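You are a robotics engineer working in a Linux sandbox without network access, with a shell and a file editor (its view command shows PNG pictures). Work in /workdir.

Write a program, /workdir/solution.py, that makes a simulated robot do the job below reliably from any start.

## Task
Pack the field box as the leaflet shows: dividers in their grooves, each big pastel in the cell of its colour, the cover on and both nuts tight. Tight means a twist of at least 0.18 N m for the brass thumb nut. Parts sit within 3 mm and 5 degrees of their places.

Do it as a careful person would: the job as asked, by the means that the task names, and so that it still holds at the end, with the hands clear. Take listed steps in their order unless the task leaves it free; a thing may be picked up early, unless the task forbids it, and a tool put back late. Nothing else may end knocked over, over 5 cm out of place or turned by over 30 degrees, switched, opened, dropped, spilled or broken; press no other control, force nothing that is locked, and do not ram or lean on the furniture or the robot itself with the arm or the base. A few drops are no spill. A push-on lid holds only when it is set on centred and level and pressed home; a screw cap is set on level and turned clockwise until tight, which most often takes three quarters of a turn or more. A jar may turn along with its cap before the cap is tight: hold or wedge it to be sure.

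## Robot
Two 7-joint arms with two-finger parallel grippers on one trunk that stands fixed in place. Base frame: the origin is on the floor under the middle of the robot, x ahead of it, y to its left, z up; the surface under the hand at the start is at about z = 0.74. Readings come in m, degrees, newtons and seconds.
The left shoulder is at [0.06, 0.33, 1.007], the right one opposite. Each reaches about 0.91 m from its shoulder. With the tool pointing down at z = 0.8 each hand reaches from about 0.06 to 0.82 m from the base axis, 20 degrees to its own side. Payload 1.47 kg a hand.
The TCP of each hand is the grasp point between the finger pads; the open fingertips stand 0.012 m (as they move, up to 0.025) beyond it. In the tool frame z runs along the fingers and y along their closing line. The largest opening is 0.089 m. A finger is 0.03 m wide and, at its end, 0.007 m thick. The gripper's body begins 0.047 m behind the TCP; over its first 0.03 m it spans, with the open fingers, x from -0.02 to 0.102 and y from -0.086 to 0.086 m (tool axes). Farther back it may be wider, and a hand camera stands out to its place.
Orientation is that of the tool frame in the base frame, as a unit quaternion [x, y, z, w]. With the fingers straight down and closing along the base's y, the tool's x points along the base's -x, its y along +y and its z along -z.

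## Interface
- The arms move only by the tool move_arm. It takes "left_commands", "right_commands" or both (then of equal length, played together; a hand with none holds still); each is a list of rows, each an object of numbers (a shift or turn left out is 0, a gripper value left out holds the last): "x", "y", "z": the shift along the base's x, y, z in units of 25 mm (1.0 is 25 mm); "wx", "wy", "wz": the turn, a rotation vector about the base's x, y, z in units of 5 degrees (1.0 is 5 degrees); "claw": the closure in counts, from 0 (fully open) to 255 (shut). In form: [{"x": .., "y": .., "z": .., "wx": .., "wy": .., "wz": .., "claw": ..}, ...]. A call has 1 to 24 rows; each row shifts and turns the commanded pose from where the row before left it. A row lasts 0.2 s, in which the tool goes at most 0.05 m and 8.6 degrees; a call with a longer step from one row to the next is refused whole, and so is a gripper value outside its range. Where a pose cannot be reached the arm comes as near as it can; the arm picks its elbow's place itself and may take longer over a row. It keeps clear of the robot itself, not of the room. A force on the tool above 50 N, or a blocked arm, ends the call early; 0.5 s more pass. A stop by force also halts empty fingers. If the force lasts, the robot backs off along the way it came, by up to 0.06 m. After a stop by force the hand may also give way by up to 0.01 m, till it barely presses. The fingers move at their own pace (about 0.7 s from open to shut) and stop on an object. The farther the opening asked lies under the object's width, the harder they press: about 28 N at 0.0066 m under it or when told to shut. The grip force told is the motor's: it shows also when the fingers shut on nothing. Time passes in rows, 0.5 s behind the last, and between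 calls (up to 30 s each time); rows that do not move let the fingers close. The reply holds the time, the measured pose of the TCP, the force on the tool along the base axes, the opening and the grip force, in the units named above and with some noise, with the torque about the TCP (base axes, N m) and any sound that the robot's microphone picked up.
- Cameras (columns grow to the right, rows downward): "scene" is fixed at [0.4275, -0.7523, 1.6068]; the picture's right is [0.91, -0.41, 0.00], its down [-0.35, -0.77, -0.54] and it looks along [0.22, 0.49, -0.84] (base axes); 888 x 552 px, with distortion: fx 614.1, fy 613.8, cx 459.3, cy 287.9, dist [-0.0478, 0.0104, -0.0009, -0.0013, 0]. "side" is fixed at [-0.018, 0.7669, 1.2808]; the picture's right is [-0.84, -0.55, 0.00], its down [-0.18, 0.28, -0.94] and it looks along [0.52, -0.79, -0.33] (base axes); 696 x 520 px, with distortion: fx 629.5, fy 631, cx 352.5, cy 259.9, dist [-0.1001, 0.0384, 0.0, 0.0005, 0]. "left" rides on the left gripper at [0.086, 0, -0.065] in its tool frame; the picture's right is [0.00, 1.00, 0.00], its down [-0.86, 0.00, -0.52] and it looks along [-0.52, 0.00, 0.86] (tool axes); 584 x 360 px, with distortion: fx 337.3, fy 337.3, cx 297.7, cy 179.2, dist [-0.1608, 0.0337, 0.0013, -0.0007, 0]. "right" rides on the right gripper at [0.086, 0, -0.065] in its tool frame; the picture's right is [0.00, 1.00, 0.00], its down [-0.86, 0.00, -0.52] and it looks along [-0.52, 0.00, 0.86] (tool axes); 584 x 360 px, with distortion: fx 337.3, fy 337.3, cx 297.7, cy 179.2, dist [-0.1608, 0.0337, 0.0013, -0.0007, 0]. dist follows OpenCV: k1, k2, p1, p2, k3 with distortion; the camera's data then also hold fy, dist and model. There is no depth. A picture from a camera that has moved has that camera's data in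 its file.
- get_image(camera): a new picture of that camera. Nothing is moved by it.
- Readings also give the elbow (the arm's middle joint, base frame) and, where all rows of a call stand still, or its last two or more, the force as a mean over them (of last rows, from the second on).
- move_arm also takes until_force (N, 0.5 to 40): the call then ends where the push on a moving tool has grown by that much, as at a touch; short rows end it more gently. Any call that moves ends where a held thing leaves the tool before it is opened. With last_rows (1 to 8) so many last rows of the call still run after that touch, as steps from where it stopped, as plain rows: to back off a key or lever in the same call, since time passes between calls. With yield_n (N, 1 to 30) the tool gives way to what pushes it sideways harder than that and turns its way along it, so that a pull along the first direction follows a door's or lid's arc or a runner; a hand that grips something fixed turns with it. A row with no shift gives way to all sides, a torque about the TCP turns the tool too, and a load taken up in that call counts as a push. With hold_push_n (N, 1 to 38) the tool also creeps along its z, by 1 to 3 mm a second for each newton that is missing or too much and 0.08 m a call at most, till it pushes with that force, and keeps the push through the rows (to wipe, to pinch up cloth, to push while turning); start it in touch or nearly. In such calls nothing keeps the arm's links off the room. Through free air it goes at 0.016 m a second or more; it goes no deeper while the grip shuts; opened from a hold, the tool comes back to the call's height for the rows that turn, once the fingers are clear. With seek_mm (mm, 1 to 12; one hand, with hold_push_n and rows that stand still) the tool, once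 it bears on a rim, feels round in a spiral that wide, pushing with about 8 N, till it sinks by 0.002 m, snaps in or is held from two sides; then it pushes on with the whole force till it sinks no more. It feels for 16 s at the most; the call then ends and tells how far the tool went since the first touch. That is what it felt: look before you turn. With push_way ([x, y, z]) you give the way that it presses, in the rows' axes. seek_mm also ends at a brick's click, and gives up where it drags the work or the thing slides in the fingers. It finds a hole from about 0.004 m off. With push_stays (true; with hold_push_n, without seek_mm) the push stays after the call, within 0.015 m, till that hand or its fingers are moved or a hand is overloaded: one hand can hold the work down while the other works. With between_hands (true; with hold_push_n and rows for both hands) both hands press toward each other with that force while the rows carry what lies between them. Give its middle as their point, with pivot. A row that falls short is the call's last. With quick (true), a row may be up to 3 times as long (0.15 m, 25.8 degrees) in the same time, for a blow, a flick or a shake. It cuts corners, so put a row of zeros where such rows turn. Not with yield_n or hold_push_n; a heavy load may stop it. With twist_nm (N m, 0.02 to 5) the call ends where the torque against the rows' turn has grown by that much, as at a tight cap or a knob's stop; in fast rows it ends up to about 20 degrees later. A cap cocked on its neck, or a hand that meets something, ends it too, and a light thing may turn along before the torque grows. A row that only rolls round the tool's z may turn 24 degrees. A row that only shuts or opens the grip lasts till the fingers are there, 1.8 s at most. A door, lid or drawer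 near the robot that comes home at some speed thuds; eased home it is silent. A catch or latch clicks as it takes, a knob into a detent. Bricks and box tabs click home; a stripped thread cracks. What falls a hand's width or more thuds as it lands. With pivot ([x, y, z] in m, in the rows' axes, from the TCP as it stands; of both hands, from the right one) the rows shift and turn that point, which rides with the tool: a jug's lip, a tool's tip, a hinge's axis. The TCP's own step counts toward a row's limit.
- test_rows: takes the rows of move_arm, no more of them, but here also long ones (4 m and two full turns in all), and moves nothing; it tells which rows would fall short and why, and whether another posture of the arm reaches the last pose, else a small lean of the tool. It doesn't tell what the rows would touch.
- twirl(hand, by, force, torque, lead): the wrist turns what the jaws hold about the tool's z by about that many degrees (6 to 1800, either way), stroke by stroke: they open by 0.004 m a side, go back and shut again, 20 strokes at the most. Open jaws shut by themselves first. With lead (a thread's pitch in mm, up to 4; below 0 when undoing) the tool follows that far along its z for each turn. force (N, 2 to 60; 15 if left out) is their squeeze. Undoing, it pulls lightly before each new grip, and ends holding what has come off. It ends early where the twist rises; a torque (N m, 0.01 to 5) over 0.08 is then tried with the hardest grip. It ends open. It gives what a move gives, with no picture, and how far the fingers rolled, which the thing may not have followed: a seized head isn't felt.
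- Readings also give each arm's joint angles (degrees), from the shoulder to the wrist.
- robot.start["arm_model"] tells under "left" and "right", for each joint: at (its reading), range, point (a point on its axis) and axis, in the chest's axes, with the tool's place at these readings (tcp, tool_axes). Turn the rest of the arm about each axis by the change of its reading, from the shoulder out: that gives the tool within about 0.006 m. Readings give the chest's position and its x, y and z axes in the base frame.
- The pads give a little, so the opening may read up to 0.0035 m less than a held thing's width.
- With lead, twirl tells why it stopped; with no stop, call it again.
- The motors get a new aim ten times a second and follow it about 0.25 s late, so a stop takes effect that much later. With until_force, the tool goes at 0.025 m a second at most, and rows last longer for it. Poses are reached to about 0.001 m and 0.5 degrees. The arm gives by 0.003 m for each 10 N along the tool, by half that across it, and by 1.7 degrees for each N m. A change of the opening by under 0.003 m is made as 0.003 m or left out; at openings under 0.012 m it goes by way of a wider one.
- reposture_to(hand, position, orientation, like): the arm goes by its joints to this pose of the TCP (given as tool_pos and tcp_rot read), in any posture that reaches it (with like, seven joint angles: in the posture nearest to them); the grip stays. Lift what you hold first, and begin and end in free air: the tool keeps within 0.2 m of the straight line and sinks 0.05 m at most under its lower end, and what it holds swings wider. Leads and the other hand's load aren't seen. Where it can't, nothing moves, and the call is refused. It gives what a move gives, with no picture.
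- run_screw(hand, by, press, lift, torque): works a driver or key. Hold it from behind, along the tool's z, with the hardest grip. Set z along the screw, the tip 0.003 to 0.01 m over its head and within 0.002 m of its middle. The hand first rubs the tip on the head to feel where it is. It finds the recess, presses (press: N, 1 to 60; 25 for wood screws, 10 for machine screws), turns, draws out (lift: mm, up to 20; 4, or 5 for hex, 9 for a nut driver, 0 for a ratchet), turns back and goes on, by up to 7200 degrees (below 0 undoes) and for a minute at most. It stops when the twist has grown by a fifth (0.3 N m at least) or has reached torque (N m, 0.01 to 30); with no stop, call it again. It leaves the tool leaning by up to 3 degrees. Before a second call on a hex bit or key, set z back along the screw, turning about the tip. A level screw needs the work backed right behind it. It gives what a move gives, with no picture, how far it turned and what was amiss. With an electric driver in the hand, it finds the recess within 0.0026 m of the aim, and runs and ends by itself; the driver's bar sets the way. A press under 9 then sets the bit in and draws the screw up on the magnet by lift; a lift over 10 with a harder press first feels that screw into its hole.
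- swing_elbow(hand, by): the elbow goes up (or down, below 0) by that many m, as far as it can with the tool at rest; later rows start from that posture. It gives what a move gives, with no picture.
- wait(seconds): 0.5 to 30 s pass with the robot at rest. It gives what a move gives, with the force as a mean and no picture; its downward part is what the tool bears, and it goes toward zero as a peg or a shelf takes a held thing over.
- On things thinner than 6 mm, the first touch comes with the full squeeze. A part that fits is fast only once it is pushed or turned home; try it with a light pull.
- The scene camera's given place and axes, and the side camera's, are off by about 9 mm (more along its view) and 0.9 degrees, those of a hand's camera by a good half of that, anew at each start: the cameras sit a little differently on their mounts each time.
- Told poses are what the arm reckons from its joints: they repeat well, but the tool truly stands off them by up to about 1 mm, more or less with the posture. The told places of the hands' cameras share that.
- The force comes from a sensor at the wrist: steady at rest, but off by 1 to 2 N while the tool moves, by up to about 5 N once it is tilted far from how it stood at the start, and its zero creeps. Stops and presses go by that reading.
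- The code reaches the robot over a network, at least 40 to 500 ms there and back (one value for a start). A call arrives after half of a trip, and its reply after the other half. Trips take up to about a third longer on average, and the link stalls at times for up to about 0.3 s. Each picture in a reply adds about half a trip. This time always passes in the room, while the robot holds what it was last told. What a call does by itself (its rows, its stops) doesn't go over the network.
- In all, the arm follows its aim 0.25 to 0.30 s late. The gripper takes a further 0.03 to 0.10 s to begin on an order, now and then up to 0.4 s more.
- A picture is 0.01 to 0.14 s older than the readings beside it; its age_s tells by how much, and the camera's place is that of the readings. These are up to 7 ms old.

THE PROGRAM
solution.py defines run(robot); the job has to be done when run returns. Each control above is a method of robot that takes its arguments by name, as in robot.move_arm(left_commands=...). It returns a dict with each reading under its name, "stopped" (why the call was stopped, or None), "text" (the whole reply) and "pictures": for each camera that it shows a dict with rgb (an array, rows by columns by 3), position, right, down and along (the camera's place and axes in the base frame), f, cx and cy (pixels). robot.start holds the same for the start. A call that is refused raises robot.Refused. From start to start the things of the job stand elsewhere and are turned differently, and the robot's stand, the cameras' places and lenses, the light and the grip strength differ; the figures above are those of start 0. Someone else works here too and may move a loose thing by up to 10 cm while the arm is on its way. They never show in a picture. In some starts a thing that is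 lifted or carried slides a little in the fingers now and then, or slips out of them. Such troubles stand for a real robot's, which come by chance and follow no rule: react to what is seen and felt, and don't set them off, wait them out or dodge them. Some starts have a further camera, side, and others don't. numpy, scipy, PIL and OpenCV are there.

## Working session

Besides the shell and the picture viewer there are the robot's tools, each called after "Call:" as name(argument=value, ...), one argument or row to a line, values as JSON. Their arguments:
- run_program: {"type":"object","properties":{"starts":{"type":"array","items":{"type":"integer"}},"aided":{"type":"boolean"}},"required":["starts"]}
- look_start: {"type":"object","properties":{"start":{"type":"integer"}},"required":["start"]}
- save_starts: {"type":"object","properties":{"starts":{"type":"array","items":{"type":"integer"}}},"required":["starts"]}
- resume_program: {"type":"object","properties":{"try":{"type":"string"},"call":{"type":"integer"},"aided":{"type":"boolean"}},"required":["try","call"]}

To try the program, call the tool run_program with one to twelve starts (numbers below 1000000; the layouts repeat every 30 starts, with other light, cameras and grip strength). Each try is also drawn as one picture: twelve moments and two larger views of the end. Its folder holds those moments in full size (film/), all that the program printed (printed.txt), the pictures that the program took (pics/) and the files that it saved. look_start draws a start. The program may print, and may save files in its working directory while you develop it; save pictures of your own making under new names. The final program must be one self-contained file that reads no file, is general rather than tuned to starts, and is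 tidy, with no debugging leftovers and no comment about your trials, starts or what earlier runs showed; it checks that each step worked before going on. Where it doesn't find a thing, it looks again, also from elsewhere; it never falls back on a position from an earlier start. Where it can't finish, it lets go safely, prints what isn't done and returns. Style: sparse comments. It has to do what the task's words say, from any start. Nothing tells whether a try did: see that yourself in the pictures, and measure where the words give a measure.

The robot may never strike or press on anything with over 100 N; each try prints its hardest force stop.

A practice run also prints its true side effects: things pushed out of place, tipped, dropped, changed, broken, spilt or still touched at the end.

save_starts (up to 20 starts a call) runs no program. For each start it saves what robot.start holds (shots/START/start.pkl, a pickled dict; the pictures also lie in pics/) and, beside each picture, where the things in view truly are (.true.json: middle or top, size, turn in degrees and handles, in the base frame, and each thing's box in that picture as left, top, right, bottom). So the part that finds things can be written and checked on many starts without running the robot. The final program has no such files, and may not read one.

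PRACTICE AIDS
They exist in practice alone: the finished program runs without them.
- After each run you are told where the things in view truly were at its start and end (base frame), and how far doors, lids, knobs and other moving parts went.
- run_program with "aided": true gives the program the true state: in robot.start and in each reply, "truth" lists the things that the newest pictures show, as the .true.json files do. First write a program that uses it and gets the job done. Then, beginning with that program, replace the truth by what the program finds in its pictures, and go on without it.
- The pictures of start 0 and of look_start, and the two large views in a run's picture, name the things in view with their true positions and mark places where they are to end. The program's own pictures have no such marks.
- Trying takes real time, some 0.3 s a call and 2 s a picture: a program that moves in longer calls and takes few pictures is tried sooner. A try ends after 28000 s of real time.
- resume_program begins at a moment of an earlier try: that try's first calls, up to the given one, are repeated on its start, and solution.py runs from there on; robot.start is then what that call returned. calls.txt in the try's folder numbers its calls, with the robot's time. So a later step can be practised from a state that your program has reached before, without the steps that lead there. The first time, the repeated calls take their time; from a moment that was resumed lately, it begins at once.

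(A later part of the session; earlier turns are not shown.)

```bash
cd /workdir; cut -c1-230 runs/020_start4/log.txt | head -150
```

```text
    1 l move [349.5 400.3 999.5|0.0 0.0 180.0] e [-0.5  0.3 -0.5] [0. 0. 0.] F [-0.1, -0.4, 0.0] w 88.8  [  25  -42  -30  142  -20   76 -172]
      3 reposture_to None t=8 [0.5802, -0.2495, 0.9802] [  7  10   1 102   0  67   9] []
all; missing []
box (731.5 -200.2 784.9 y-0.0 p0.0 t0.0) mount [2.7 -0.9 5.4|-0.2 0.0 0.1] (array([118.20297, 123.67163, 135.41533], dtype=float32), np.float32(1.0987335)) ['green', 'teal', 'blue', 'purple', 'yellow', 'orange', 'red', 'brown']
== long divider call 21 t=39 real=76
  located long divider (598.5 -199.9 776.0 y89.9 p-0.0 t0.0)  ERR(0.5 0.1 0.5 y-0.1 tilt0)
  chose 0.00 [598.6 -177.9 787.0|-0.0 0.0 89.9] rel [22.0 0.0 11.0|0.0 0.0 0.0] (0.004, 0.02, True, 0.0) [-54  20  67 124 -10  45 -71]
    32 r grip 0.0 -> 4.1 F [-0.2, -0.3, 0.0] z 787.9
    37 r feel [657.6 -200.0 822.0|0.2 -0.3 -89.9] e [ 0.7  0.4 18.2] [0. 0. 0.] F [0.3, 0.1, 0.4] w 4.1 TOUCH 
   squared [0.0 -0.0 -0.3|0.0 -0.1 0.0]
   held [-0.6 -0.2 0.0|0.0 -0.0 -0.0] 0.83  ERR(0.2 -0.5 -0.1 y-0.3 tilt0)
    49 steered [ 0.2 -0.2  0.  -0.2] 824.3
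    51 r feel [732.0 -223.3 820.3|0.3 0.2 -90.1] e [0.2 0.2 1.1] [0.  0.2 0. ] F [-0.1, 0.2, -0.1] w 4.1 TOUCH 
    63 steered [-1.1 -0.   0.2 -0. ] 824.0
    68 r feel [731.6 -223.5 796.0|0.1 0.1 -89.7] e [-0.1 -0.4  3.8] [ 0.3  0.  -0. ] F [0.2, -0.1, 0.6] w 4.1 TOUCH 
    69 r grip 14.0 -> 13.9 F [0.1, 0.2, 0.2] z 796.0
  in place long divider True [-0.7 0.2 -0.9|-0.2 0.2 0.2] 0.92  OFF(-0.3 -0.1 -13.5 y0) ERR(0.1 -0.7 0.1 y0.1 tilt0)
== short divider call 75 t=146 real=179
  located short divider (613.6 60.2 775.9 y89.9 p0.0 t0.0)  ERR(0.6 0.2 0.4 y-0.1 tilt0)
  chose 0.00 [613.6 82.2 786.9|0.0 -0.0 89.9] rel [22.0 0.0 11.0|0.0 0.0 0.0] (0.004, 0.02, True, 0.0) [ -5  39  50  96 -25  51 -38]
    85 r grip 0.0 -> 4.1 F [0.3, -0.3, 0.1] z 787.7
    90 r feel [695.1 -139.7 821.2|-0.1 0.2 0.1] e [ 0.5  0.5 18. ] [-0.   0.3  0.1] F [0.1, 0.1, 0.4] w 4.1 TOUCH 
   squared [0.0 0.0 -0.2|0.0 -0.5 -0.0]
   held [1.0 -0.2 0.0|-0.1 -0.0 -0.0] 0.79  ERR(1.6 -0.3 -0.0 y0.1 tilt1)
    105 steered [0.4 0.1 0.4 0.3] 824.0
    107 r feel [752.2 -156.1 820.1|-0.1 0.1 0.1] e [-0.1 -0.3  1.5] [0. 0. 0.] F [1.2, 0.5, -0.2] w 4.1 TOUCH 
    119 steered [ 0.3 -0.2  0.3  0.5] 823.2
    134 steered [ 0.2 -0.1  0.2  0.7] 823.4
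    136 r feel [752.6 -155.8 820.0|0.2 0.2 0.3] e [ 0.1 -0.3  1.4] [-0.   0.1  0. ] F [1.1, 0.2, 0.2] w 4.1 TOUCH 
    141 r feel [695.0 -141.2 821.2|0.2 0.2 -0.1] e [ 1.3  0.  17.6] [0. 0. 0.] F [0.4, 0.2, 0.0] w 4.1 TOUCH 
   squared [-0.0 0.0 0.4|0.0 -0.0 0.0]
   held [-0.2 -0.0 0.0|-0.0 -0.0 -0.0] 0.92  ERR(1.4 -0.1 -0.2 y-0.1 tilt1)
    155 steered [ 0.2 -0.3  0.2  0.1] 823.6
    159 r feel [753.1 -156.5 818.6|-0.1 0.3 0.1] e [ 0.1 -0.2 27.4] [-0.  -0.  -0.1] F [2.4, 0.3, 0.9] w 4.1 TOUCH 
    161 steered [0.1 0.1 0.1 0.1] 820.0
    163 r feel [752.1 -156.0 819.2|0.3 0.5 0.2] e [ 0.2 -0.3  3.6] [-0.   0.2  0. ] F [1.1, -0.2, 0.5] w 4.1 TOUCH 
    167 steered [ 0.2 -0.1  0.2  0.2] 820.5
    171 r feel [753.3 -155.7 807.3|-0.1 0.3 0.2] e [ 0.3 -0.4 16.1] [0. 0. 0.] F [0.4, -0.1, 0.4] w 4.1 TOUCH 
    175 r feel [695.5 -140.7 821.1|0.1 0.2 -0.2] e [ 0.6  0.2 17.9] [-0.1 -0.1  0. ] F [0.7, 0.1, 0.6] w 4.1 TOUCH 
   squared [0.0 0.0 0.1|-0.0 0.0 -0.0]
   held [0.2 0.0 0.0|-0.0 -0.0 0.0] 0.90  ERR(1.7 -0.3 0.8 y0.2 tilt1)
    189 steered [-0.2 -0.  -0.3  0. ] 823.6
    197 steered [ 0.2 -0.1  0.2 -0. ] 822.9
    202 steered [-0.2  0.  -0.2  0.1] 822.9
    204 r feel [752.4 -156.0 818.5|0.3 0.3 0.1] e [ 0.5 -0.4  0.6] [-0.   0.  -0.1] F [1.7, 0.6, 0.6] w 4.1 TOUCH 
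    209 r feel [694.1 -140.8 821.1|-0.0 0.1 0.2] e [ 0.4  0.7 18.2] [ 0.  -0.1 -0. ] F [0.4, -0.2, 0.4] w 4.1 TOUCH 
   squared [-0.0 0.0 -0.2|-0.0 0.1 0.0]
   held [0.1 0.0 0.0|-0.0 -0.0 -0.0] 0.80  ERR(1.6 -0.3 0.1 y0.2 tilt1)
    215 steered [ 0.2 -0.   0.2  0. ] 822.7
    222 steered [0.  0.2 0.  0.2] 823.4
    224 r feel [751.9 -155.1 819.2|0.1 0.1 0.1] e [-0.1 -0.3  0.8] [ 0.1  0.  -0.1] F [1.0, -0.4, 0.0] w 4.1 TOUCH 
    233 steered [0.2 0.1 0.2 0.1] 822.7
    235 r feel [752.5 -156.7 822.6|0.2 0.1 0.2] e [0.4 0.1 4.2] [-0.1 -0.   0. ] F [0.2, -0.3, 1.1] w 4.1 TOUCH 
  !! put_divider: it does not go in
    241 r feel [614.0 81.1 788.2|-0.0 0.3 90.2] e [ 0.6 -0.   2.8] [0.1 0.2 0.2] F [0.2, 0.1, 0.8] w 4.1 TOUCH 
    242 r grip 20.0 -> 19.9 F [0.2, 0.3, -0.4] z 788.1
== short divider call 244 t=340 real=484
   sight short divider strayed 2 views to 23 r 0.03 (613.5 59.0 776.3 y90.0 p0.1 t3.3)  ERR(1.2 0.0 0.8 y0.0 tilt0) cpu 14
  located short divider (613.5 59.0 776.3 y90.0 p0.1 t3.3)  ERR(1.2 0.0 0.8 y0.0 tilt0)
  chose 0.00 [612.9 81.0 787.3|0.1 -3.3 90.0] rel [22.0 0.0 11.0|0.0 0.0 0.0] (0.004, 0.02, True, 0.0) [  3  34  39  96 -14  48 -45]
    254 r grip 0.0 -> 4.1 F [-0.8, 0.4, -0.5] z 787.2
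    259 r feel [693.8 -141.2 820.4|-0.1 -0.3 0.3] e [ 0.4  0.2 17.5] [-0.   0.2  0.1] F [0.6, -0.3, -0.3] w 4.1 TOUCH 
   squared [-0.0 -0.0 0.5|0.0 -0.1 -0.0]
   held [0.8 -0.2 0.0|-0.1 -0.0 -0.1] 0.83  ERR(1.6 -0.2 -0.3 y0.3 tilt1)
    267 steered [-0.1 -0.  -0.1 -0.2] 822.0
    271 r feel [752.0 -155.6 817.5|0.5 0.1 0.3] e [-0.2 -0.1 27. ] [-0.   0.1  0. ] F [1.4, -0.2, 0.4] w 4.1 TOUCH 
    273 steered [-0.  -0.1 -0.  -0. ] 819.8
    275 r feel [751.8 -155.3 818.0|-0.1 -0.6 0.2] e [0.5 0.1 3.5] [0. 0. 0.] F [2.1, 0.4, -0.1] w 4.1 TOUCH 
    284 steered [-0.  -0.3 -0.   0.1] 819.8
    286 r feel [752.1 -154.7 817.5|0.0 -0.2 0.7] e [0.8 0.  3. ] [0.1 0.1 0.1] F [2.4, 0.3, 0.7] w 4.1 TOUCH 
    291 r feel [694.0 -139.5 820.3|0.0 -0.3 0.8] e [ 0.5  0.5 17.8] [0. 0. 0.] F [0.3, 0.2, 0.2] w 4.1 TOUCH 
   squared [0.0 -0.0 0.2|-0.0 0.0 0.0]
   held [0.6 0.0 0.0|-0.0 -0.0 -0.0] 0.82  ERR(2.3 -0.8 0.1 y0.2 tilt1)
    296 steered [ 0.2 -0.2  0.2  0. ] 822.6
    298 r feel [751.4 -155.2 818.1|0.0 -0.5 0.7] e [0.2 0.  0.9] [ 0.  -0.  -0.1] F [2.1, 0.3, 0.2] w 4.1 TOUCH 
    310 steered [ 0.6  0.1  0.6 -0.2] 822.2
    325 steered [ 0.5 -0.6  0.5 -0.1] 822.6
    329 r feel [752.0 -155.3 816.5|0.1 -0.3 0.8] e [ 0.2 -0.3 26.3] [0. 0. 0.] F [0.9, 0.1, -0.1] w 4.1 TOUCH 
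    333 r feel [694.5 -140.0 820.5|0.1 -0.5 0.8] e [ 1.3  0.3 18.3] [0. 0. 0.] F [0.2, 0.2, 0.4] w 4.1 TOUCH 
   squared [-0.0 -0.0 -0.2|-0.0 0.1 -0.0]
   held [0.0 0.1 0.0|-0.0 -0.0 -0.1] 0.80  ERR(2.4 -0.6 0.1 y0.2 tilt1)
    348 steered [0.1 0.9 0.1 1.2] 822.4
    350 r feel [750.1 -155.9 818.1|0.2 0.0 0.8] e [-0.5 -0.6  0.8] [-0.   0.1  0.1] F [0.5, 0.8, 0.3] w 4.1 TOUCH 
    352 steered [-0.1  0.2 -0.1  0.2] 822.3
    354 r feel [750.0 -154.1 820.4|0.1 -0.6 0.7] e [-0.1  0.1  3.1] [0. 0. 0.] F [0.4, 0.0, 0.0] w 4.1 TOUCH 
    357 steered [ 0.1 -0.2  0.1  0.1] 823.0
    361 r feel [751.6 -155.5 817.7|0.2 -0.3 0.7] e [ 0.1 -0.1 27.4] [0.1 0.2 0. ] F [1.2, 0.3, 0.5] w 4.1 TOUCH 
    365 r feel [694.2 -140.7 820.4|0.2 -0.5 0.7] e [ 0.9  0.6 18.1] [0. 0. 0.] F [0.6, 0.2, 0.6] w 4.1 TOUCH 
   squared [-0.0 -0.0 -0.1|-0.0 0.0 -0.0]
   held [0.3 0.0 0.0|-0.0 -0.0 -0.0] 0.83  ERR(1.9 -0.8 0.2 y-0.5 tilt1)
    373 steered [ 0.2 -0.   0.2  0. ] 823.0
    375 r feel [749.6 -155.3 819.0|0.0 -0.6 0.7] e [-0.1 -0.3  1.2] [-0.   0.1  0. ] F [0.4, 0.5, 0.2] w 4.1 TOUCH 
    384 steered [0.1 0.  0.1 0.1] 823.2
    386 r feel [751.0 -153.9 821.7|0.1 -0.2 0.7] e [ 0.1 -0.1  3.9] [-0.   0.1  0. ] F [0.1, 0.2, -0.2] w 4.1 TOUCH 
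    390 steered [0.2 0.2 0.2 0.2] 822.9
    392 r feel [750.3 -155.2 818.6|0.1 -0.2 0.7] e [-0.7  0.   0.8] [-0.   0.1  0. ] F [0.5, -0.2, 0.1] w 4.1 TOUCH 
  !! put_divider: it does not go in
    398 r feel [613.8 80.1 787.3|0.6 0.2 89.9] e [ 0.3 -0.2  2.8] [ 0.1  0.1 -0.2] F [0.3, 0.0, 0.0] w 4.1 TOUCH 
    399 r grip 20.0 -> 19.9 F [0.5, 0.0, -0.4] z 787.2
== short divider call 401 t=534 real=777
   sight short divider strayed 2 views to 30 r 0.03 (612.1 58.7 770.8 y89.9 p0.1 t12.0)  ERR(1.7 -0.3 -4.4 y-0.1 tilt0) cpu 11
  located short divider (612.1 58.7 770.8 y89.9 p0.1 t12.0)  ERR(1.7 -0.3 -4.4 y-0.1 tilt0)
  chose 7.60 [608.3 93.8 789.1|-12.0 -11.8 -91.4] rel [-35.2 0.0 18.5|0.0 -12.0 0.0] (0.004, 0.02, False, 0.0) [  8  32  32  96  -9  48 -48]
    411 r grip 0.0 -> 10.3 F [-5.2, -2.1, 0.9] z 787.7
    412 r grip 19.7 -> 19.9 F [0.5, -0.2, -0.1] z 787.7
  !! take: the fingers did not close on it
    413 r move [608.0 94.2 852.1|-11.8 -11.7 -91.2] e [ 3.8 -0.5  0.9] [ 0.6 -0.5 -0.7] F [0.3, -0.2, -0.4] w 19.9  [ 51  53 -15  59  -4  67 135]
== short divider call 413 t=569 real=824
   sight short divider strayed 2 views to 33 r 0.03 (612.4 58.8 769.9 y89.9 p0.0 t5.8)  ERR(-0.9 -0.2 -6.6 y-0.1 tilt9) cpu 14
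  located short divider (612.4 58.8 769.9 y89.9 p0.0 t5.8)  ERR(-0.9 -0.2 -6.6 y-0.1 tilt9)
  chose 8.10 [614.1 8.6 788.3|12.1 5.7 89.3] rel [-50.2 0.0 18.5|0.0 -12.0 0.0] (0.004, 0.02, False, 0.0) [  8  32  31  98  -9  46 -48]
    423 r grip 0.0 -> 4.1 F [4.4, 2.6, -0.5] z 789.0
    429 r grip 20.0 -> 19.9 F [0.4, 0.7, -0.4] z 791.2
== short divider call 430 t=611 real=878
   sight short divider strayed 2 views to 36 r 0.03 (584.0 -94.9 753.0 y59.5 p-0.0 t88.2)  ERR(0.2 -0.5 -0.4 y-0.5 tilt90) cpu 6
   sight short divider strayed 2 views to 38 r 0.03 (583.9 -94.9 753.3 y59.5 p0.0 t87.9)  ERR(0.2 -0.5 -0.2 y-0.5 tilt90) cpu 6
  located short divider (583.9 -94.9 753.3 y59.5 p0.0 t87.9)  ERR(0.2 -0.5 -0.2 y-0.5 tilt90)
  chose 4.00 [578.4 -77.7 778.0|-1.1 -1.8 59.5] rel [12.0 25.1 -12.5|-90.0 -0.0 0.0] (0.025, 0.04, False, 0.003) [  0  15  28 123  -2  32 -30]
    444 r feel [579.5 -77.7 776.6|-0.9 -1.8 59.7] e [1.  0.1 1.6] [ 0.1 -0.   0.2] F [0.3, 0.0, 0.1] w 40.1 TOUCH 
    446 r grip 0.0 -> 25.2 F [0.5, -0.2, -0.4] z 777.7
      448 reposture_to None t=647 [0.5504, 0.1005, 0.9273] [-68  95  81 122  -3  35  -6] []
    449 l grip 40.0 -> 40.8 F [-0.4, 0.9, 0.9] z 927.1
    452 l feel [550.0 30.1 927.6|-89.9 -0.0 0.0] e [ 0.  -0.5  0.1] [ 0.1 -0.  -0. ] F [-0.2, 1.2, 0.3] w 40.8  
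    453 l grip 0.0 -> 4.1 F [0.0, 0.9, 0.5] z 927.5
    454 r grip 40.0 -> 40.1 F [0.7, 0.0, -0.2] z 951.5
    456 l move [550.0 30.6 927.7|-89.9 -0.5 90.3] e [0.  0.  0.2] [0.1 0.  0.3] F [-0.1, 0.9, 0.5] w 4.1  [-55  78  78 120  32  30  58]
    460 r grip 0.0 -> 4.1 F [1.7, -0.1, -0.2] z 950.9
    461 l grip 30.0 -> 30.0 F [-0.1, 0.8, 0.7] z 927.6
    462 l move [549.1 100.8 927.9|-90.0 -0.7 90.5] e [-0.3  0.2  0.3] [0. 0. 0.] F [-0.2, 0.9, 0.7] w 30.0  [-64  75  77 121  29  39  60]
      463 reposture_to None t=678 [0.3498, 0.3999, 1.0004] [ 16 -39 -23 142 -15  74   1] []
    466 r feel [694.2 -139.9 820.1|0.4 -4.4 0.2] e [ 0.8  0.7 17. ] [ 0.2 -0.3 -0.1] F [0.0, 0.0, 1.6] w 4.1 TOUCH 
   squared [0.0 0.0 1.1|-0.0 0.2 -0.0]
   held [3.3 -0.2 0.0|-0.1 -0.0 -0.0] 0.74  ERR(4.0 -0.6 -2.5 y0.3 tilt4)
    481 steered [-0.3  0.7 -0.3  0.3] 821.7
    485 r feel [748.4 -154.7 811.4|0.4 -4.1 0.3] e [ 0.2  0.1 21.4] [-0.   0.3  0. ] F [0.8, 0.0, -0.1] w 4.1 TOUCH 
    496 steered [0.2 0.4 0.2 1.1] 813.2
    498 r feel [747.5 -154.1 811.7|-0.2 -4.5 0.8] e [-0.2  0.   3.3] [-0.   0.1 -0. ] F [0.9, 0.1, 0.6] w 4.1 TOUCH 
    504 steered [ 0.2  0.2  0.2 -0.3] 813.4
    506 r feel [747.4 -154.6 811.8|-0.2 -4.5 0.3] e [-0.3 -0.1  3.4] [-0.   0.2 -0. ] F [0.6, 0.2, 0.6] w 4.1 TOUCH 
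    511 r feel [694.3 -139.8 820.0|0.3 -5.0 0.1] e [ 1.2  0.5 18. ] [ 0.1 -0.3 -0.2] F [0.7, -0.2, 1.1] w 4.1 TOUCH 
   squared [0.0 0.0 0.2|-0.0 0.7 -0.0]
   held [-1.9 0.1 0.0|-0.0 -0.0 -0.1] 0.78  ERR(2.2 0.0 -2.6 y-0.6 tilt4)
    519 steered [-0.1 -0.3 -0.1 -0.3] 821.2
    523 r feel [749.5 -155.2 810.9|0.3 -4.7 0.6] e [-0.5  0.3 21.2] [-0.   0.1  0. ] F [0.8, -0.2, -0.1] w 4.1 TOUCH 
    525 steered [-0.2  0.2 -0.2  0.1] 813.5
    527 r feel [748.2 -154.8 812.1|0.0 -5.2 0.6] e [-0.1 -0.1  4.2] [-0.1  0.2 -0. ] F [0.9, 0.1, 0.1] w 4.1 TOUCH 
    539 steered [ 0.3 -0.8  0.3 -0.8] 813.1
    541 r feel [750.2 -155.1 811.3|0.1 -4.8 0.6] e [-0.1  0.1  3.4] [-0.   0.1  0. ] F [1.0, 0.0, 0.2] w 4.1 TOUCH 
    546 r feel [694.6 -139.6 820.1|0.4 -5.2 0.5] e [ 1.1  1.3 18.4] [ 0.2 -0.2 -0.1] F [0.7, 0.5, 0.8] w 4.1 TOUCH 
   squared [-0.0 -0.0 -0.3|-0.0 0.1 -0.0]
```

```bash
cd /workdir; grep -v "grip\|steered\| feel " runs/020_start3/log.txt | cut -c1-200 | head -130
```

```text
    1 l move [349.9 399.6 999.6|-0.1 -0.0 180.0] e [-0.1 -0.4 -0.4] [-0.1  0.   0. ] F [-0.1, -0.4, -0.2] w 88.9  [  24  -42  -29  142  -20   76 -173]
      3 reposture_to None t=8 [0.5799, -0.2496, 0.9798] [  5  10   4 102   0  67   9] []
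all; missing []
box (730.6 -199.7 784.4 y-0.0 p-0.0 t0.0) mount [-4.5 3.5 -3.2|-0.2 -0.3 -0.8] (array([118.53346, 128.44266, 143.85109], dtype=float32), np.float32(1.0940117)) ['green', 'teal', 'blue', 'purple', 'yel
== long divider call 21 t=46 real=81
  located long divider (597.4 -199.8 775.4 y90.0 p-0.0 t0.0)  ERR(-0.6 0.2 -0.1 y-0.0 tilt0)
  chose 0.00 [597.4 -177.8 786.4|-0.0 0.0 90.0] rel [22.0 0.0 11.0|0.0 0.0 0.0] (0.004, 0.02, True, 0.0) [-53  19  66 125  -9  45 -72]
   squared [-0.0 0.0 0.2|-0.0 -0.0 0.0]
   held [-0.4 -0.0 0.0|-0.0 -0.0 0.0] 0.67  ERR(0.0 0.8 -1.0 y-0.3 tilt0)
  in place long divider True [0.3 0.1 -0.4|-0.1 0.1 0.0] 0.91  OFF(0.4 -0.4 -13.5 y0) ERR(-0.5 0.6 0.6 y0.0 tilt0)
== short divider call 76 t=170 real=210
      78 reposture_to None t=175 [0.5797, -0.2505, 0.98] [  8  10   0 102   0  67   9] []
  located short divider (612.5 60.2 775.1 y89.9 p-0.0 t0.0)  ERR(-0.5 0.2 -0.4 y-0.1 tilt0)
  chose 0.00 [612.5 82.2 786.0|-0.0 -0.0 89.9] rel [22.0 0.0 11.0|0.0 0.0 0.0] (0.004, 0.02, True, 0.0) [ 15  30  23  97  -2  47 -53]
   squared [-0.0 -0.0 1.3|-0.0 -0.3 -0.0]
   held [-0.1 0.1 0.0|0.1 0.0 -0.1] 0.76  ERR(-0.5 -0.1 0.4 y-0.3 tilt1)
  in place short divider True [0.9 0.2 -0.5|0.4 0.0 0.2] 0.90  OFF(0.0 0.0 -13.5 y0) ERR(0.5 0.7 0.5 y0.2 tilt0)
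== short divider call 120 t=244 real=305
  located short divider (554.4 60.3 775.1 y90.0 p-0.0 t0.0)  ERR(-0.6 0.3 -0.4 y0.0 tilt0)
  chose 0.00 [554.4 82.3 786.1|-0.0 0.0 90.0] rel [22.0 0.0 11.0|0.0 0.0 0.0] (0.004, 0.02, True, 0.0) [ 13  22  28 110  -1  42 -49]
   squared [-0.0 0.0 1.1|0.0 -0.3 0.0]
   held [-0.2 0.1 0.0|0.1 -0.0 -0.0] 0.74  ERR(-0.2 0.2 0.3 y0.1 tilt1)
  in place short divider True [-0.2 0.4 -0.6|0.1 0.0 0.1] 0.92  OFF(1.0 0.0 -13.5 y0) ERR(-1.2 0.5 0.3 y-0.0 tilt0)
== short divider call 168 t=323 real=437
  located short divider (567.8 -459.7 775.4 y89.9 p-0.0 t0.0)  ERR(-0.2 0.3 -0.1 y-0.1 tilt0)
  chose 0.00 [567.7 -481.7 786.4|-0.0 0.0 -90.1] rel [22.0 0.0 11.0|0.0 0.0 0.0] (0.004, 0.02, True, 0.0) [ 11  28 -22  97  -1  53  82]
   squared [-0.0 0.0 0.3|-0.0 -0.2 0.0]
   held [-0.6 0.1 0.0|0.1 -0.0 -0.0] 0.67  ERR(-0.2 0.3 -0.4 y-0.0 tilt1)
  in place short divider True [0.8 -0.3 -0.3|0.0 0.0 0.0] 0.92  OFF(1.0 -1.0 -13.5 y0) ERR(-0.3 0.8 0.8 y-0.1 tilt0)
== green pastel call 208 t=390 real=528
  located green pastel (643.1 -570.7 761.2 y108.8 p-0.4 t0.4)  ERR(0.1 0.3 0.2 y0.8 tilt8)
  chose 0.00 [642.5 -568.8 785.0|-17.4 -5.9 -71.2] rel [-1.8 0.0 23.8|0.0 -18.0 0.0] (0.0225, 0.034, True, 0.0) [ -2  44 -18  75   3  54  54]
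   held [0.0 -0.0 -0.0|-0.0 -0.0 -0.0] 0.54  ERR(0.1 0.4 -0.7 y0.1 tilt8)
  in place green pastel True [-1.3 0.9 0.2|-0.0 0.0 0.5] 0.69  OFF(0.0 1.0 0.0 y0) ERR(-1.2 0.5 0.1 y0.4 tilt0)
== teal pastel call 236 t=438 real=584
  located teal pastel (767.3 -369.6 760.9 y-0.4 p-0.0 t0.0)  ERR(-0.7 0.4 -0.1 y-0.4 tilt0)
  chose 0.00 [765.5 -369.6 784.6|-0.1 -18.0 -0.4] rel [-1.8 0.0 23.8|0.0 -18.0 0.0] (0.0225, 0.034, True, 0.0) [ 1 42  1 77 -2 47  4]
   held [0.0 0.0 -0.0|-0.0 -0.0 -0.0] 0.52  ERR(-1.1 0.5 -0.8 y-0.0 tilt0)
  in place teal pastel False [3.5 2.1 0.8|-0.0 -0.0 -0.1] 0.55  OFF(5.0 2.0 0.0 y0) ERR(-1.7 0.4 0.5 y-0.3 tilt0)
== teal pastel call 264 t=484 real=636
   held [-0.0 -0.0 -0.0|0.0 0.0 0.0] 0.47  ERR(-1.4 1.1 -0.8 y-0.3 tilt1)
  in place teal pastel True [0.8 -0.1 0.6|-0.0 0.0 0.8] 0.57  OFF(1.0 0.0 0.0 y0) ERR(-0.5 0.3 0.2 y0.7 tilt0)
== blue pastel call 286 t=521 real=683
  located blue pastel (798.6 -495.0 760.7 y93.0 p-0.0 t0.0)  ERR(-0.4 1.0 -0.3 y0.0 tilt0)
  chose 5.80 [795.1 -494.6 785.3|-5.6 -8.3 -87.4] rel [-0.6 -3.5 24.6|8.0 -6.0 -0.4] (0.0225, 0.034, False, 0.0) [  4  58 -22  55   5  46  79]
== blue pastel call 303 t=556 real=718
   sight blue pastel strayed 2 views to 52 r 0.03 (582.0 -319.7 760.7 y60.1 p-0.0 t0.0)  ERR(0.0 1.3 -0.3 y0.1 tilt0) cpu 1
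  located blue pastel (582.0 -319.7 760.7 y60.1 p-0.0 t0.0)  ERR(0.0 1.3 -0.3 y0.1 tilt0)
  chose 0.00 [581.1 -321.2 784.5|15.6 -9.0 60.1] rel [-1.8 0.0 23.8|0.0 -18.0 0.0] (0.0225, 0.034, True, 0.0) [ -9   3  10 135  16  36 -71]
   held [0.0 0.0 -0.0|-0.0 0.0 0.0] 0.45  ERR(0.6 0.3 -0.3 y0.0 tilt0)
  in place blue pastel True [-0.8 0.1 -0.1|0.0 0.0 0.5] 0.66  OFF(-1.0 1.0 0.0 y0) ERR(-0.1 -0.1 -0.4 y0.3 tilt27)
== purple pastel call 332 t=609 real=783
  located purple pastel (668.2 -426.7 760.8 y0.1 p-0.0 t0.0)  ERR(0.2 0.3 -0.2 y0.1 tilt0)
  chose 0.00 [666.4 -426.7 784.5|0.0 -18.0 0.1] rel [-1.8 0.0 23.8|0.0 -18.0 0.0] (0.0225, 0.034, True, 0.0) [  9  24 -13 108   9  36  -9]
   held [0.0 -0.0 -0.0|-0.0 0.0 -0.0] 0.53  ERR(-0.0 -0.0 -0.2 y-0.2 tilt0)
  in place purple pastel True [-0.0 1.2 0.3|-0.0 -0.0 2.7] 0.57  OFF(0.0 1.0 0.0 y2) ERR(-0.7 0.8 -0.1 y0.5 tilt0)
== yellow pastel call 360 t=654 real=838
  located yellow pastel (473.8 -420.6 749.6 y56.3 p0.0 t0.0)  ERR(-0.2 -0.6 -0.4 y-0.7 tilt176)
  chose 0.00 [472.8 -422.1 773.4|15.0 -10.0 56.3] rel [-1.8 0.0 23.8|0.0 -18.0 0.0] (0.0225, 0.034, True, 0.0) [-13 -12   0 153  18  37 -86]
   held [0.0 -0.0 -0.0|0.0 0.0 0.0] 0.58  ERR(-0.1 0.1 -0.2 y-0.1 tilt176)
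  in place yellow pastel True [-0.7 0.1 -0.3|-0.0 0.0 -1.4] 0.69  OFF(0.2 -0.8 -0.0 y-2) ERR(-0.9 0.9 -0.2 y0.4 tilt176)
== orange pastel call 388 t=703 real=897
  located orange pastel (782.4 -567.0 761.0 y12.3 p-0.0 t0.0)  ERR(-0.6 0.0 0.0 y0.3 tilt7)
  chose 0.00 [780.6 -567.3 784.8|3.8 -17.6 12.3] rel [-1.8 0.0 23.8|0.0 -18.0 0.0] (0.0225, 0.034, True, 0.0) [-11  48  -5  66  11  54 -32]
   held [0.0 0.0 -0.0|0.0 0.0 -0.0] 0.58  ERR(-0.4 0.3 0.0 y0.5 tilt7)
  in place orange pastel True [2.1 -0.1 -0.2|0.0 -0.0 0.9] 0.67  OFF(3.2 -0.2 0.4 y0) ERR(-1.2 0.1 -0.6 y0.7 tilt0)
== red pastel call 416 t=752 real=951
  located red pastel (613.7 -371.2 760.6 y29.2 p0.0 t0.0)  ERR(-1.3 -0.2 -0.4 y0.2 tilt0)
  chose 0.00 [612.1 -372.1 784.4|8.8 -15.7 29.2] rel [-1.8 0.0 23.8|0.0 -18.0 0.0] (0.0225, 0.034, True, 0.0) [  3  10  -3 127  12  32 -39]
   held [2.5 -0.4 -0.0|-0.0 -0.0 0.9] 0.59  ERR(1.6 0.1 -0.2 y0.3 tilt0)
  in place red pastel False [-2.8 -0.2 0.0|-0.0 -0.0 2.0] 0.64  OFF(-2.6 -0.6 -0.0 y1) ERR(-0.3 0.5 0.0 y0.7 tilt0)
== red pastel call 444 t=797 real=1002
   held [-0.0 0.0 -0.0|-0.0 0.0 0.0] 0.47  ERR(-0.3 0.9 -0.2 y-2.0 tilt1)
  in place red pastel True [0.7 0.2 -0.0|-0.0 -0.0 2.1] 0.64  OFF(1.2 -0.7 -0.1 y1) ERR(-0.5 0.9 0.0 y0.8 tilt0)
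== brown pastel call 466 t=835 real=1050
  located brown pastel (767.1 -426.4 761.1 y-0.1 p-0.0 t0.0)  ERR(-0.9 0.6 0.1 y-0.1 tilt0)
  chose 0.00 [765.4 -426.4 784.9|-0.0 -18.0 -0.1] rel [-1.8 0.0 23.8|0.0 -18.0 0.0] (0.0225, 0.034, True, 0.0) [  5  42 -10  78  10  48 -11]
   held [0.0 -0.0 -0.0|0.0 0.0 -0.0] 0.54  ERR(-0.5 0.8 0.3 y-0.6 tilt1)
      486 STOP stopped in row 1 (right hand): the held thing left the tool; the commanded pose is now the measured one
  in place brown pastel True [0.2 1.4 -0.9|0.0 0.0 -0.7] 0.63  OFF(1.4 1.0 1.1 y-1) ERR(-1.2 0.4 -1.9 y0.0 tilt28)
  in place green pastel True [-0.9 1.0 0.3|0.0 -0.0 -0.3] 0.76  OFF(0.0 1.0 0.0 y0) ERR(-0.6 0.6 0.0 y-0.7 tilt0)
  in place teal pastel True [1.1 0.1 -0.1|-0.0 0.0 0.4] 0.67  OFF(1.0 0.0 0.0 y0) ERR(0.0 0.6 -0.4 y-0.0 tilt0)
  in place blue pastel True [-0.4 0.0 0.2|-0.0 0.0 0.3] 0.62  OFF(-1.0 1.0 0.0 y0) ERR(0.2 -0.4 -0.1 y-0.1 tilt27)
  in place purple pastel True [-0.0 1.1 -0.3|0.0 -0.0 2.5] 0.57  OFF(0.0 1.0 0.0 y2) ERR(-0.7 0.6 -0.6 y0.1 tilt0)
  in place long divider True [-0.3 0.1 -0.8|1.2 0.3 0.2] 0.86  OFF(0.0 1.0 -13.5 y0) ERR(-0.6 -0.6 -0.0 y-0.2 tilt0)
  in place short divider True [-0.6 -0.2 -1.0|-0.5 0.0 -0.0] 0.87  OFF(1.0 0.0 -13.5 y0) ERR(-1.5 0.5 -0.3 y-0.4 tilt0)
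  in place short divider True [-0.7 0.4 -0.8|0.1 0.1 0.0] 0.91  OFF(0.0 1.0 -13.5 y0) ERR(-0.9 0.3 -0.1 y-0.4 tilt0)
  in place short divider True [-0.6 0.0 -0.8|-0.1 0.1 -0.0] 0.86  OFF(-1.0 0.0 -13.5 y0) ERR(-0.2 0.8 -0.1 y-0.4 tilt0)
  in place yellow pastel True [-0.5 -0.4 0.6|0.0 -0.0 -2.1] 0.68  OFF(-0.2 -1.2 0.2 y-2) ERR(-0.2 0.8 0.4 y-0.5 tilt176)
  in place orange pastel True [1.9 -0.2 -0.3|0.0 -0.0 0.9] 0.70  OFF(3.0 -0.2 0.2 y0) ERR(-1.1 -0.0 -0.5 y0.6 tilt0)
  in place red pastel True [0.6 0.1 0.4|-0.0 -0.0 1.8] 0.63  OFF(1.3 -0.2 0.2 y1) ERR(-0.7 0.3 0.2 y0.4 tilt0)
  in place brown pastel True [1.3 1.3 0.1|0.0 -0.0 0.2] 0.61  OFF(1.6 0.8 1.2 y-1) ERR(-0.3 0.5 -1.1 y0.9 tilt28)
== cover call 504 t=896 real=1119
  located cover (740.3 55.4 756.2 y-0.0 p-0.1 t0.1)  ERR(-0.7 0.4 -0.3 y-0.0 tilt0)
  chose 0.00 [737.6 55.4 777.9|0.0 -21.9 -0.0] rel [-2.7 0.0 21.8|0.0 -22.0 0.0] (0.08, 0.089, True, 0.0) [ 41  61 -11  50   0  47  38]
  !! take: it has moved
== cover call 512 t=908 real=1129
  located cover (733.6 84.8 756.2 y-0.5 p-0.1 t0.2)  ERR(-0.3 0.8 -0.3 y-0.5 tilt0)
  chose 0.00 [731.0 84.8 778.0|-0.1 -21.9 -0.5] rel [-2.7 0.0 21.8|0.0 -22.0 0.0] (0.08, 0.089, True, 0.0) [ 45  59 -13  56   1  40  41]
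   held [1.4 -0.7 0.3|0.2 1.4 -0.2] 0.72  ERR(1.1 -0.6 -0.3 y0.3 tilt0)
  in place cover True [-0.6 0.6 -0.1|-0.1 0.5 0.0] 0.80  OFF(-1.0 1.0 10.5 y0) ERR(0.3 0.6 -0.3 y-0.3 tilt0)
== nut call 553 t=969 real=1195
  located nut (501.2 -351.5 749.5 y-170.9 p-25.2 t25.2)  ERR(-0.8 0.5 -0.5 y-20.9 tilt25)
  chose 6.24 [498.3 -352.0 771.9|-2.6 16.6 9.1] rel [6.8 0.0 21.6|0.0 42.0 0.0] (0.025500000000000002, 0.031, False, 0.0) [  9  -4  -3 147   0  24  -2]
== nut call 570 t=1006 real=1230
   sight nut strayed 2 views to 109 r 0.03 (540.9 -365.0 758.3 y-0.0 p-0.0 t0.0)  ERR(-0.1 -0.0 0.3 y-23.0 tilt0) cpu 1
  located nut (540.9 -365.0 758.3 y-0.0 p-0.0 t0.0)  ERR(-0.1 -0.0 0.3 y-23.0 tilt0)
  chose 0.00 [540.9 -365.0 778.9|0.0 0.0 -0.0] rel [0.0 0.0 20.6|0.0 0.0 0.0] (0.025500000000000002, 0.038, True, 0.0) [ 14  23 -13 106  -8  50  96]
   held [0.5 0.0 -0.0|-0.0 0.0 -0.0] 0.93  ERR(-0.2 0.3 -0.7 y-23.4 tilt0)
   stud [0.6 0.4 -0.0|0.0 0.0 0.0] 0.95
      594 twirl None t=1095 [0.7301, -0.2987, 0.8241] [ 3 48 -1 69  0 61 18] ['fingers rolled: 720.0', 'strokes: 6']
      596 twirl None t=1146 [0.7299, -0.2994, 0.8233] [ 2 49  0 67  1 63 17] ['fingers rolled: 720.0', 'strokes: 6']
      598 twirl None t=1199 [0.7295, -0.2991, 0.8205] [ 2 49  0 67  0 63 17] ['fingers rolled: 720.0', 'strokes: 6']
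      600 twirl the twist at the wrist rose to the torque asked for t=1212 [0.7293, -0.2989, 0.8206] [ 4 48 -3 69  2 61 31] ['fingers rolled: 10.0', 'strokes: 2']
  in place nut True [-0.3 -0.5 0.8|-0.4 0.9 0.0] 0.90  OFF(-0.6 -0.4 0.0 y-8) ERR(-0.6 0.9 0.6 y7.6 tilt0)
== nut call 606 t=1221 real=1561
  located nut (501.9 -295.3 749.8 y176.1 p-40.7 t40.7)  ERR(-0.1 0.7 -1.2 y-28.9 tilt41)
  chose 4.70 [490.8 -294.6 769.6|-0.4 -5.7 -3.9] rel [4.4 0.0 22.2|0.0 35.0 0.0] (0.025500000000000002, 0.031, False, 0.0) [  6   0   7 141  -8  27  26]
== nut call 623 t=1255 real=1594
   sight nut strayed 2 views to 118 r 0.03 (540.9 -289.0 758.0 y0.0 p-0.0 t0.0)  ERR(-0.1 -0.0 -0.0 y-22.0 tilt0) cpu 1
  located nut (540.9 -289.0 758.0 y0.0 p-0.0 t0.0)  ERR(-0.1 -0.0 -0.0 y-22.0 tilt0)
  chose 0.00 [540.9 -289.0 778.6|-0.0 0.0 0.0] rel [0.0 0.0 20.6|0.0 0.0 0.0] (0.025500000000000002, 0.038, True, 0.0) [ -17    0   17  138   17   43 -103]
   held [-0.0 0.0 0.0|-0.0 0.0 -0.0] 0.92  ERR(-0.2 1.1 -0.9 y-22.3 tilt1)
   stud [0.1 -1.0 -0.0|-0.0 -0.0 0.0] 0.91
      655 twirl None t=1359 [0.7303, -0.1, 0.8238] [16 62  4 44 -3 73 20] ['fingers rolled: 720.0', 'strokes: 6']
      657 twirl None t=1409 [0.7303, -0.1, 0.8219] [17 62  2 45 -1 72 20] ['fingers rolled: 720.0', 'strokes: 6']
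      659 twirl None t=1461 [0.7299, -0.1, 0.8195] [18 63  2 42 -1 74 20] ['fingers rolled: 720.0', 'strokes: 6']
      661 twirl the twist at the wrist rose to the torque asked for t=1474 [0.7307, -0.1003, 0.8213] [18 61  0 45  0 72 30] ['fingers rolled: 1.0', 'strokes: 2']
  in place nut True [-1.1 0.1 0.7|-0.3 1.0 -0.0] 0.90  OFF(-0.1 1.0 0.0 y10) ERR(-0.6 0.1 0.5 y-10.4 tilt0)
END t=1482 cpu=97 []
```

```bash
cd /workdir; tail -n +150 runs/020_start4/log.txt | grep -v "steered\| feel \|squared" | cut -c1-190 | head -120
```

```text
   held [-0.1 0.1 0.0|-0.0 -0.0 -0.0] 0.80  ERR(2.0 -0.8 -2.7 y0.3 tilt4)
   held [0.0 0.0 0.0|-0.0 -0.0 -0.0] 0.78  ERR(1.4 -0.1 -3.6 y0.1 tilt4)
  !! put_divider: it does not go in
    627 r grip 20.0 -> 19.9 F [0.3, 0.0, 0.0] z 787.6
== short divider call 629 t=864 real=1249
   sight short divider strayed 2 views to 45 r 0.03 (612.8 57.9 766.0 y90.3 p0.1 t6.3)  ERR(1.1 -0.1 -9.4 y-0.7 tilt0) cpu 14
  located short divider (612.8 57.9 766.0 y90.3 p0.1 t6.3)  ERR(1.1 -0.1 -9.4 y-0.7 tilt0)
  chose 8.60 [611.1 -7.4 784.3|12.2 -6.1 91.0] rel [-65.2 0.0 18.5|0.0 -12.0 0.0] (0.004, 0.02, False, 0.0) [  7  32  33  97  -9  47 -48]
    639 r grip 0.0 -> 4.1 F [-1.0, 0.0, 0.1] z 784.2
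      642 STOP stopped in row 24 (right hand): the held thing left the tool; the commanded pose is now the measured one
  !! move: it slipped out of the fingers
== short divider call 643 t=899 real=1297
  located short divider (555.4 60.4 776.5 y90.0 p0.0 t0.0)  ERR(0.4 0.4 1.0 y-0.0 tilt0)
  chose 0.00 [555.4 82.4 787.4|0.0 0.0 90.0] rel [22.0 0.0 11.0|0.0 0.0 0.0] (0.004, 0.02, True, 0.0) [  7  23  34 110  -5  42 -46]
    654 r grip 0.0 -> 4.1 F [0.9, -0.2, 0.4] z 787.2
   held [0.2 -0.2 0.0|-0.1 -0.0 0.0] 0.83  ERR(1.0 -0.4 0.2 y0.3 tilt1)
    671 r grip 14.0 -> 13.9 F [0.9, 0.1, -0.5] z 795.3
  in place short divider True [-0.4 0.0 -0.3|0.1 -0.0 0.1] 0.90  OFF(-1.0 0.0 -13.5 y1) ERR(0.7 -0.6 1.2 y-0.3 tilt0)
== short divider call 677 t=952 real=1359
  located short divider (568.4 -460.2 776.1 y90.0 p-0.0 t0.0)  ERR(0.4 -0.2 0.6 y-0.0 tilt0)
  chose 0.00 [568.4 -482.2 787.1|-0.0 0.0 -90.0] rel [22.0 0.0 11.0|0.0 0.0 0.0] (0.004, 0.02, True, 0.0) [  7  28 -18  97  -4  53  83]
    687 r grip 0.0 -> 4.1 F [1.2, -0.1, -0.1] z 787.3
   held [-0.6 -0.3 0.0|-0.0 -0.0 0.1] 0.84  ERR(0.7 -1.1 0.1 y-0.3 tilt1)
    711 r grip 14.0 -> 13.9 F [1.1, -0.1, 0.1] z 796.0
  in place short divider True [0.9 0.0 -0.4|0.0 -0.0 -0.2] 0.89  OFF(0.2 -0.0 -13.5 y0) ERR(0.2 -0.7 1.1 y0.4 tilt0)
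== short divider call 717 t=1006 real=1428
   sight short divider strayed 3 views to 61 r 0.17 (665.0 -47.3 753.1 y-3.3 p0.1 t89.8)  ERR(0.3 -0.8 0.1 y-0.3 tilt90) cpu 25
   sight short divider strayed 2 views to 63 r 0.03 (665.2 -47.0 753.4 y-3.3 p0.0 t88.1)  ERR(0.5 -0.5 -0.0 y-0.3 tilt90) cpu 11
  located short divider (665.2 -47.0 753.4 y-3.3 p0.0 t88.1)  ERR(0.5 -0.5 -0.0 y-0.3 tilt90)
  !! choose: the fingers have no room round it
== short divider call 728 t=1055 real=1496
   sight short divider strayed 2 views to 65 r 0.03 (665.1 -46.7 753.8 y-3.3 p0.1 t87.8)  ERR(0.3 -0.2 0.3 y-0.3 tilt90) cpu 8
  located short divider (665.1 -46.7 753.8 y-3.3 p0.1 t87.8)  ERR(0.3 -0.2 0.3 y-0.3 tilt90)
  chose 7.00 [633.4 -58.5 781.5|1.2 -16.2 -3.6] rel [-30.9 -28.3 -12.5|86.5 -24.8 -16.0] (0.025, 0.031, False, 0.003) [ 28  44   5  75 -13  51  43]
    739 r grip 0.0 -> 24.7 F [0.9, 0.1, 0.3] z 781.4
      741 reposture_to None t=1082 [0.5505, 0.1004, 0.9275] [ -69  107   84  121  -22   38 -173] []
    742 l grip 40.0 -> 40.1 F [-0.5, 0.6, 0.2] z 927.4
    746 l grip 0.0 -> 4.1 F [-0.6, 0.8, 0.4] z 927.0
    747 r grip 40.0 -> 40.1 F [1.0, 0.0, -0.1] z 954.8
    749 l move [549.5 30.1 928.5|-89.4 -0.9 163.8] e [-0.5 -0.5  1. ] [ 0.1 73.3  0.9] F [-0.3, 0.7, 0.0] w 4.1  [ -60  117   87  119  -44   33 -175]
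    750 r move [562.4 -14.5 1000.7|-13.8 12.8 -89.2] e [-58.3  52.2  52.1] [ -8.1 -60.3   5.5] F [1.1, -0.2, -0.2] w 19.9  [ 35  56  -5  23   0 117 120]
  !! stand_up: the fingers met something
    757 l grip 30.0 -> 30.0 F [-0.1, 0.9, 0.0] z 927.8
    758 l move [548.4 99.4 931.1|-88.4 -0.5 164.3] e [-0.5 -0.8  2.1] [0.6 0.4 0.2] F [-0.3, 0.8, 0.4] w 30.0  [ -70  117   88  121  -40   42 -176]
      759 reposture_to None t=1127 [0.3501, 0.3996, 0.9997] [ 16 -39 -23 142 -15  74   1] []
== short divider call 759 t=1120 real=1583
   sight short divider strayed 3 views to 69 r 0.17 (602.5 -210.9 786.1 y91.2 p-8.5 t11.4)  OFF(-0.4 -43.2 -14.0 y1) ERR(-129.1 -12.7 2.9 y0.2 tilt0) cpu 23
   sight short divider strayed 2 views to 71 r 0.03 None  cpu 15
   sight short divider strayed 2 views to 71 r 0.13 (731.5 -198.9 769.8 y6.0 p17.1 t36.0)  OFF(-0.4 -43.2 -14.0 y1) ERR(5.3 -5.2 -11.4 y5.0 tilt0) cpu 18
   sight short divider strayed 2 views to 73 r 0.03 (719.0 -173.4 727.6 y94.7 p-11.1 t168.9)  OFF(-0.2 -44.0 -13.5 y1) ERR(-11.0 29.0 -31.1 y3.7 tilt0) cpu 11
   sight short divider strayed 2 views to 75 r 0.03 (715.3 -193.4 776.2 y0.2 p-0.9 t174.5)  OFF(-0.4 -43.2 -14.0 y1) ERR(-14.5 7.8 17.6 y-0.8 tilt0) cpu 15
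   sight short divider strayed 2 views to 77 r 0.03 (724.3 -219.3 730.1 y90.8 p-0.4 t176.4)  OFF(-0.2 -44.0 -13.5 y1) ERR(-6.5 -19.2 -28.5 y-0.2 tilt0) cpu 12
   sight short divider strayed 2 views to 79 r 0.03 (724.1 -208.9 754.6 y0.3 p-0.1 t164.1)  OFF(-0.4 -43.2 -14.0 y1) ERR(-5.9 -5.5 -4.4 y-0.7 tilt0) cpu 13
   sight short divider strayed 2 views to 81 r 0.03 (729.5 -186.4 759.0 y86.9 p9.7 t40.9)  OFF(-0.2 -44.0 -13.5 y1) ERR(-8.4 15.6 -21.4 y-4.1 tilt0) cpu 12
   sight short divider strayed 2 views to 83 r 0.03 (710.6 -212.6 734.2 y-3.7 p-9.7 t170.3)  OFF(-0.4 -43.2 -14.0 y1) ERR(-17.3 -12.7 -24.5 y-4.7 tilt0) cpu 12
  !! locate: it is not in sight
== short divider call 794 t=1302 real=1823
   sight short divider strayed 2 views to 85 r 0.03 None  cpu 14
   sight short divider strayed 2 views to 85 r 0.13 (777.3 -120.7 792.5 y0.8 p-0.5 t112.5)  OFF(-0.2 -44.0 -13.5 y1) ERR(47.1 90.9 26.3 y-0.2 tilt0) cpu 17
   sight short divider strayed 2 views to 87 r 0.03 (805.1 -164.7 737.7 y89.9 p6.8 t169.7)  OFF(-0.2 -44.0 -13.5 y1) ERR(76.8 33.8 -21.0 y-1.1 tilt0) cpu 14
   sight short divider strayed 2 views to 89 r 0.03 (808.4 -187.8 766.5 y90.5 p-0.0 t2.3)  OFF(-0.2 -44.0 -13.5 y1) ERR(77.9 12.1 -17.0 y-0.5 tilt0) cpu 6
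   sight short divider strayed 2 views to 91 r 0.03 (808.9 -213.1 766.5 y90.5 p0.1 t2.7)  OFF(-0.2 -44.0 -13.5 y1) ERR(78.3 -13.1 -17.0 y-0.5 tilt0) cpu 7
   sight short divider strayed 2 views to 93 r 0.03 (808.6 -171.0 766.5 y90.5 p0.1 t2.7)  OFF(-0.2 -44.0 -13.5 y1) ERR(78.0 29.0 -16.9 y-0.5 tilt0) cpu 7
   sight short divider strayed 2 views to 95 r 0.03 (808.9 -192.9 766.5 y90.5 p0.0 t2.7)  OFF(-0.2 -44.0 -13.5 y1) ERR(78.4 7.1 -17.0 y-0.5 tilt0) cpu 7
   sight short divider strayed 2 views to 97 r 0.03 (808.4 -160.3 766.5 y90.5 p0.0 t2.5)  OFF(-0.2 -44.0 -13.5 y1) ERR(77.8 39.7 -17.0 y-0.5 tilt0) cpu 7
  !! locate: it is not in sight
== short divider call 823 t=1408 real=1966
   sight short divider strayed 2 views to 99 r 0.03 (809.1 -223.5 777.5 y90.5 p-0.1 t2.5)  OFF(1.8 -88.0 -13.5 y0) ERR(76.6 20.5 -5.9 y0.5 tilt0) cpu 6
   sight short divider strayed 2 views to 101 r 0.03 (808.7 -171.0 776.4 y90.0 p12.0 t12.2)  OFF(-0.2 -44.0 -13.5 y1) ERR(78.1 31.6 -6.8 y-1.0 tilt0) cpu 7
   sight short divider strayed 2 views to 103 r 0.03 (809.0 -206.7 766.5 y90.5 p-0.0 t3.0)  OFF(-0.2 -44.0 -13.5 y1) ERR(78.3 -6.7 -17.0 y-0.5 tilt0) cpu 6
   sight short divider strayed 2 views to 105 r 0.03 (808.8 -198.2 766.5 y90.5 p-0.0 t2.6)  OFF(-0.2 -44.0 -13.5 y1) ERR(78.2 1.7 -17.0 y-0.5 tilt0) cpu 7
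  located short divider (808.8 -198.2 766.5 y90.5 p-0.0 t2.6)  OFF(-0.2 -44.0 -13.5 y1) ERR(78.2 1.7 -17.0 y-0.5 tilt0)
  !! choose: the fingers have no room round it
== short divider call 840 t=1448 real=2016
   sight short divider strayed 2 views to 107 r 0.03 (809.3 -240.0 767.8 y90.1 p9.3 t9.6)  OFF(1.8 -88.0 -13.5 y0) ERR(76.7 6.0 -15.5 y0.1 tilt0) cpu 5
   sight short divider strayed 2 views to 109 r 0.03 (809.1 -205.0 766.5 y90.5 p0.1 t2.8)  OFF(-0.2 -44.0 -13.5 y1) ERR(78.5 -4.9 -17.0 y-0.5 tilt0) cpu 8
   sight short divider strayed 2 views to 111 r 0.03 (808.6 -168.3 766.5 y90.5 p-0.0 t2.8)  OFF(-0.2 -44.0 -13.5 y1) ERR(78.0 31.7 -17.0 y-0.5 tilt0) cpu 8
   sight short divider strayed 2 views to 113 r 0.03 (809.0 -215.3 766.5 y90.5 p0.0 t2.7)  OFF(-0.2 -44.0 -13.5 y1) ERR(78.4 -15.3 -17.0 y-0.5 tilt0) cpu 5
   sight short divider strayed 2 views to 115 r 0.03 (809.1 -212.7 766.5 y90.5 p0.0 t2.6)  OFF(-0.2 -44.0 -13.5 y1) ERR(78.6 -12.7 -17.0 y-0.5 tilt0) cpu 7
  located short divider (809.1 -212.7 766.5 y90.5 p0.0 t2.6)  OFF(-0.2 -44.0 -13.5 y1) ERR(78.6 -12.7 -17.0 y-0.5 tilt0)
  !! choose: the fingers have no room round it
END t=1499 cpu=447 ['cover', 'green pastel', 'teal pastel', 'blue pastel', 'purple pastel', 'yellow pastel', 'orange pastel', 'red pastel', 'brown pastel', 'short divider', 'nut', 'nut']
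```

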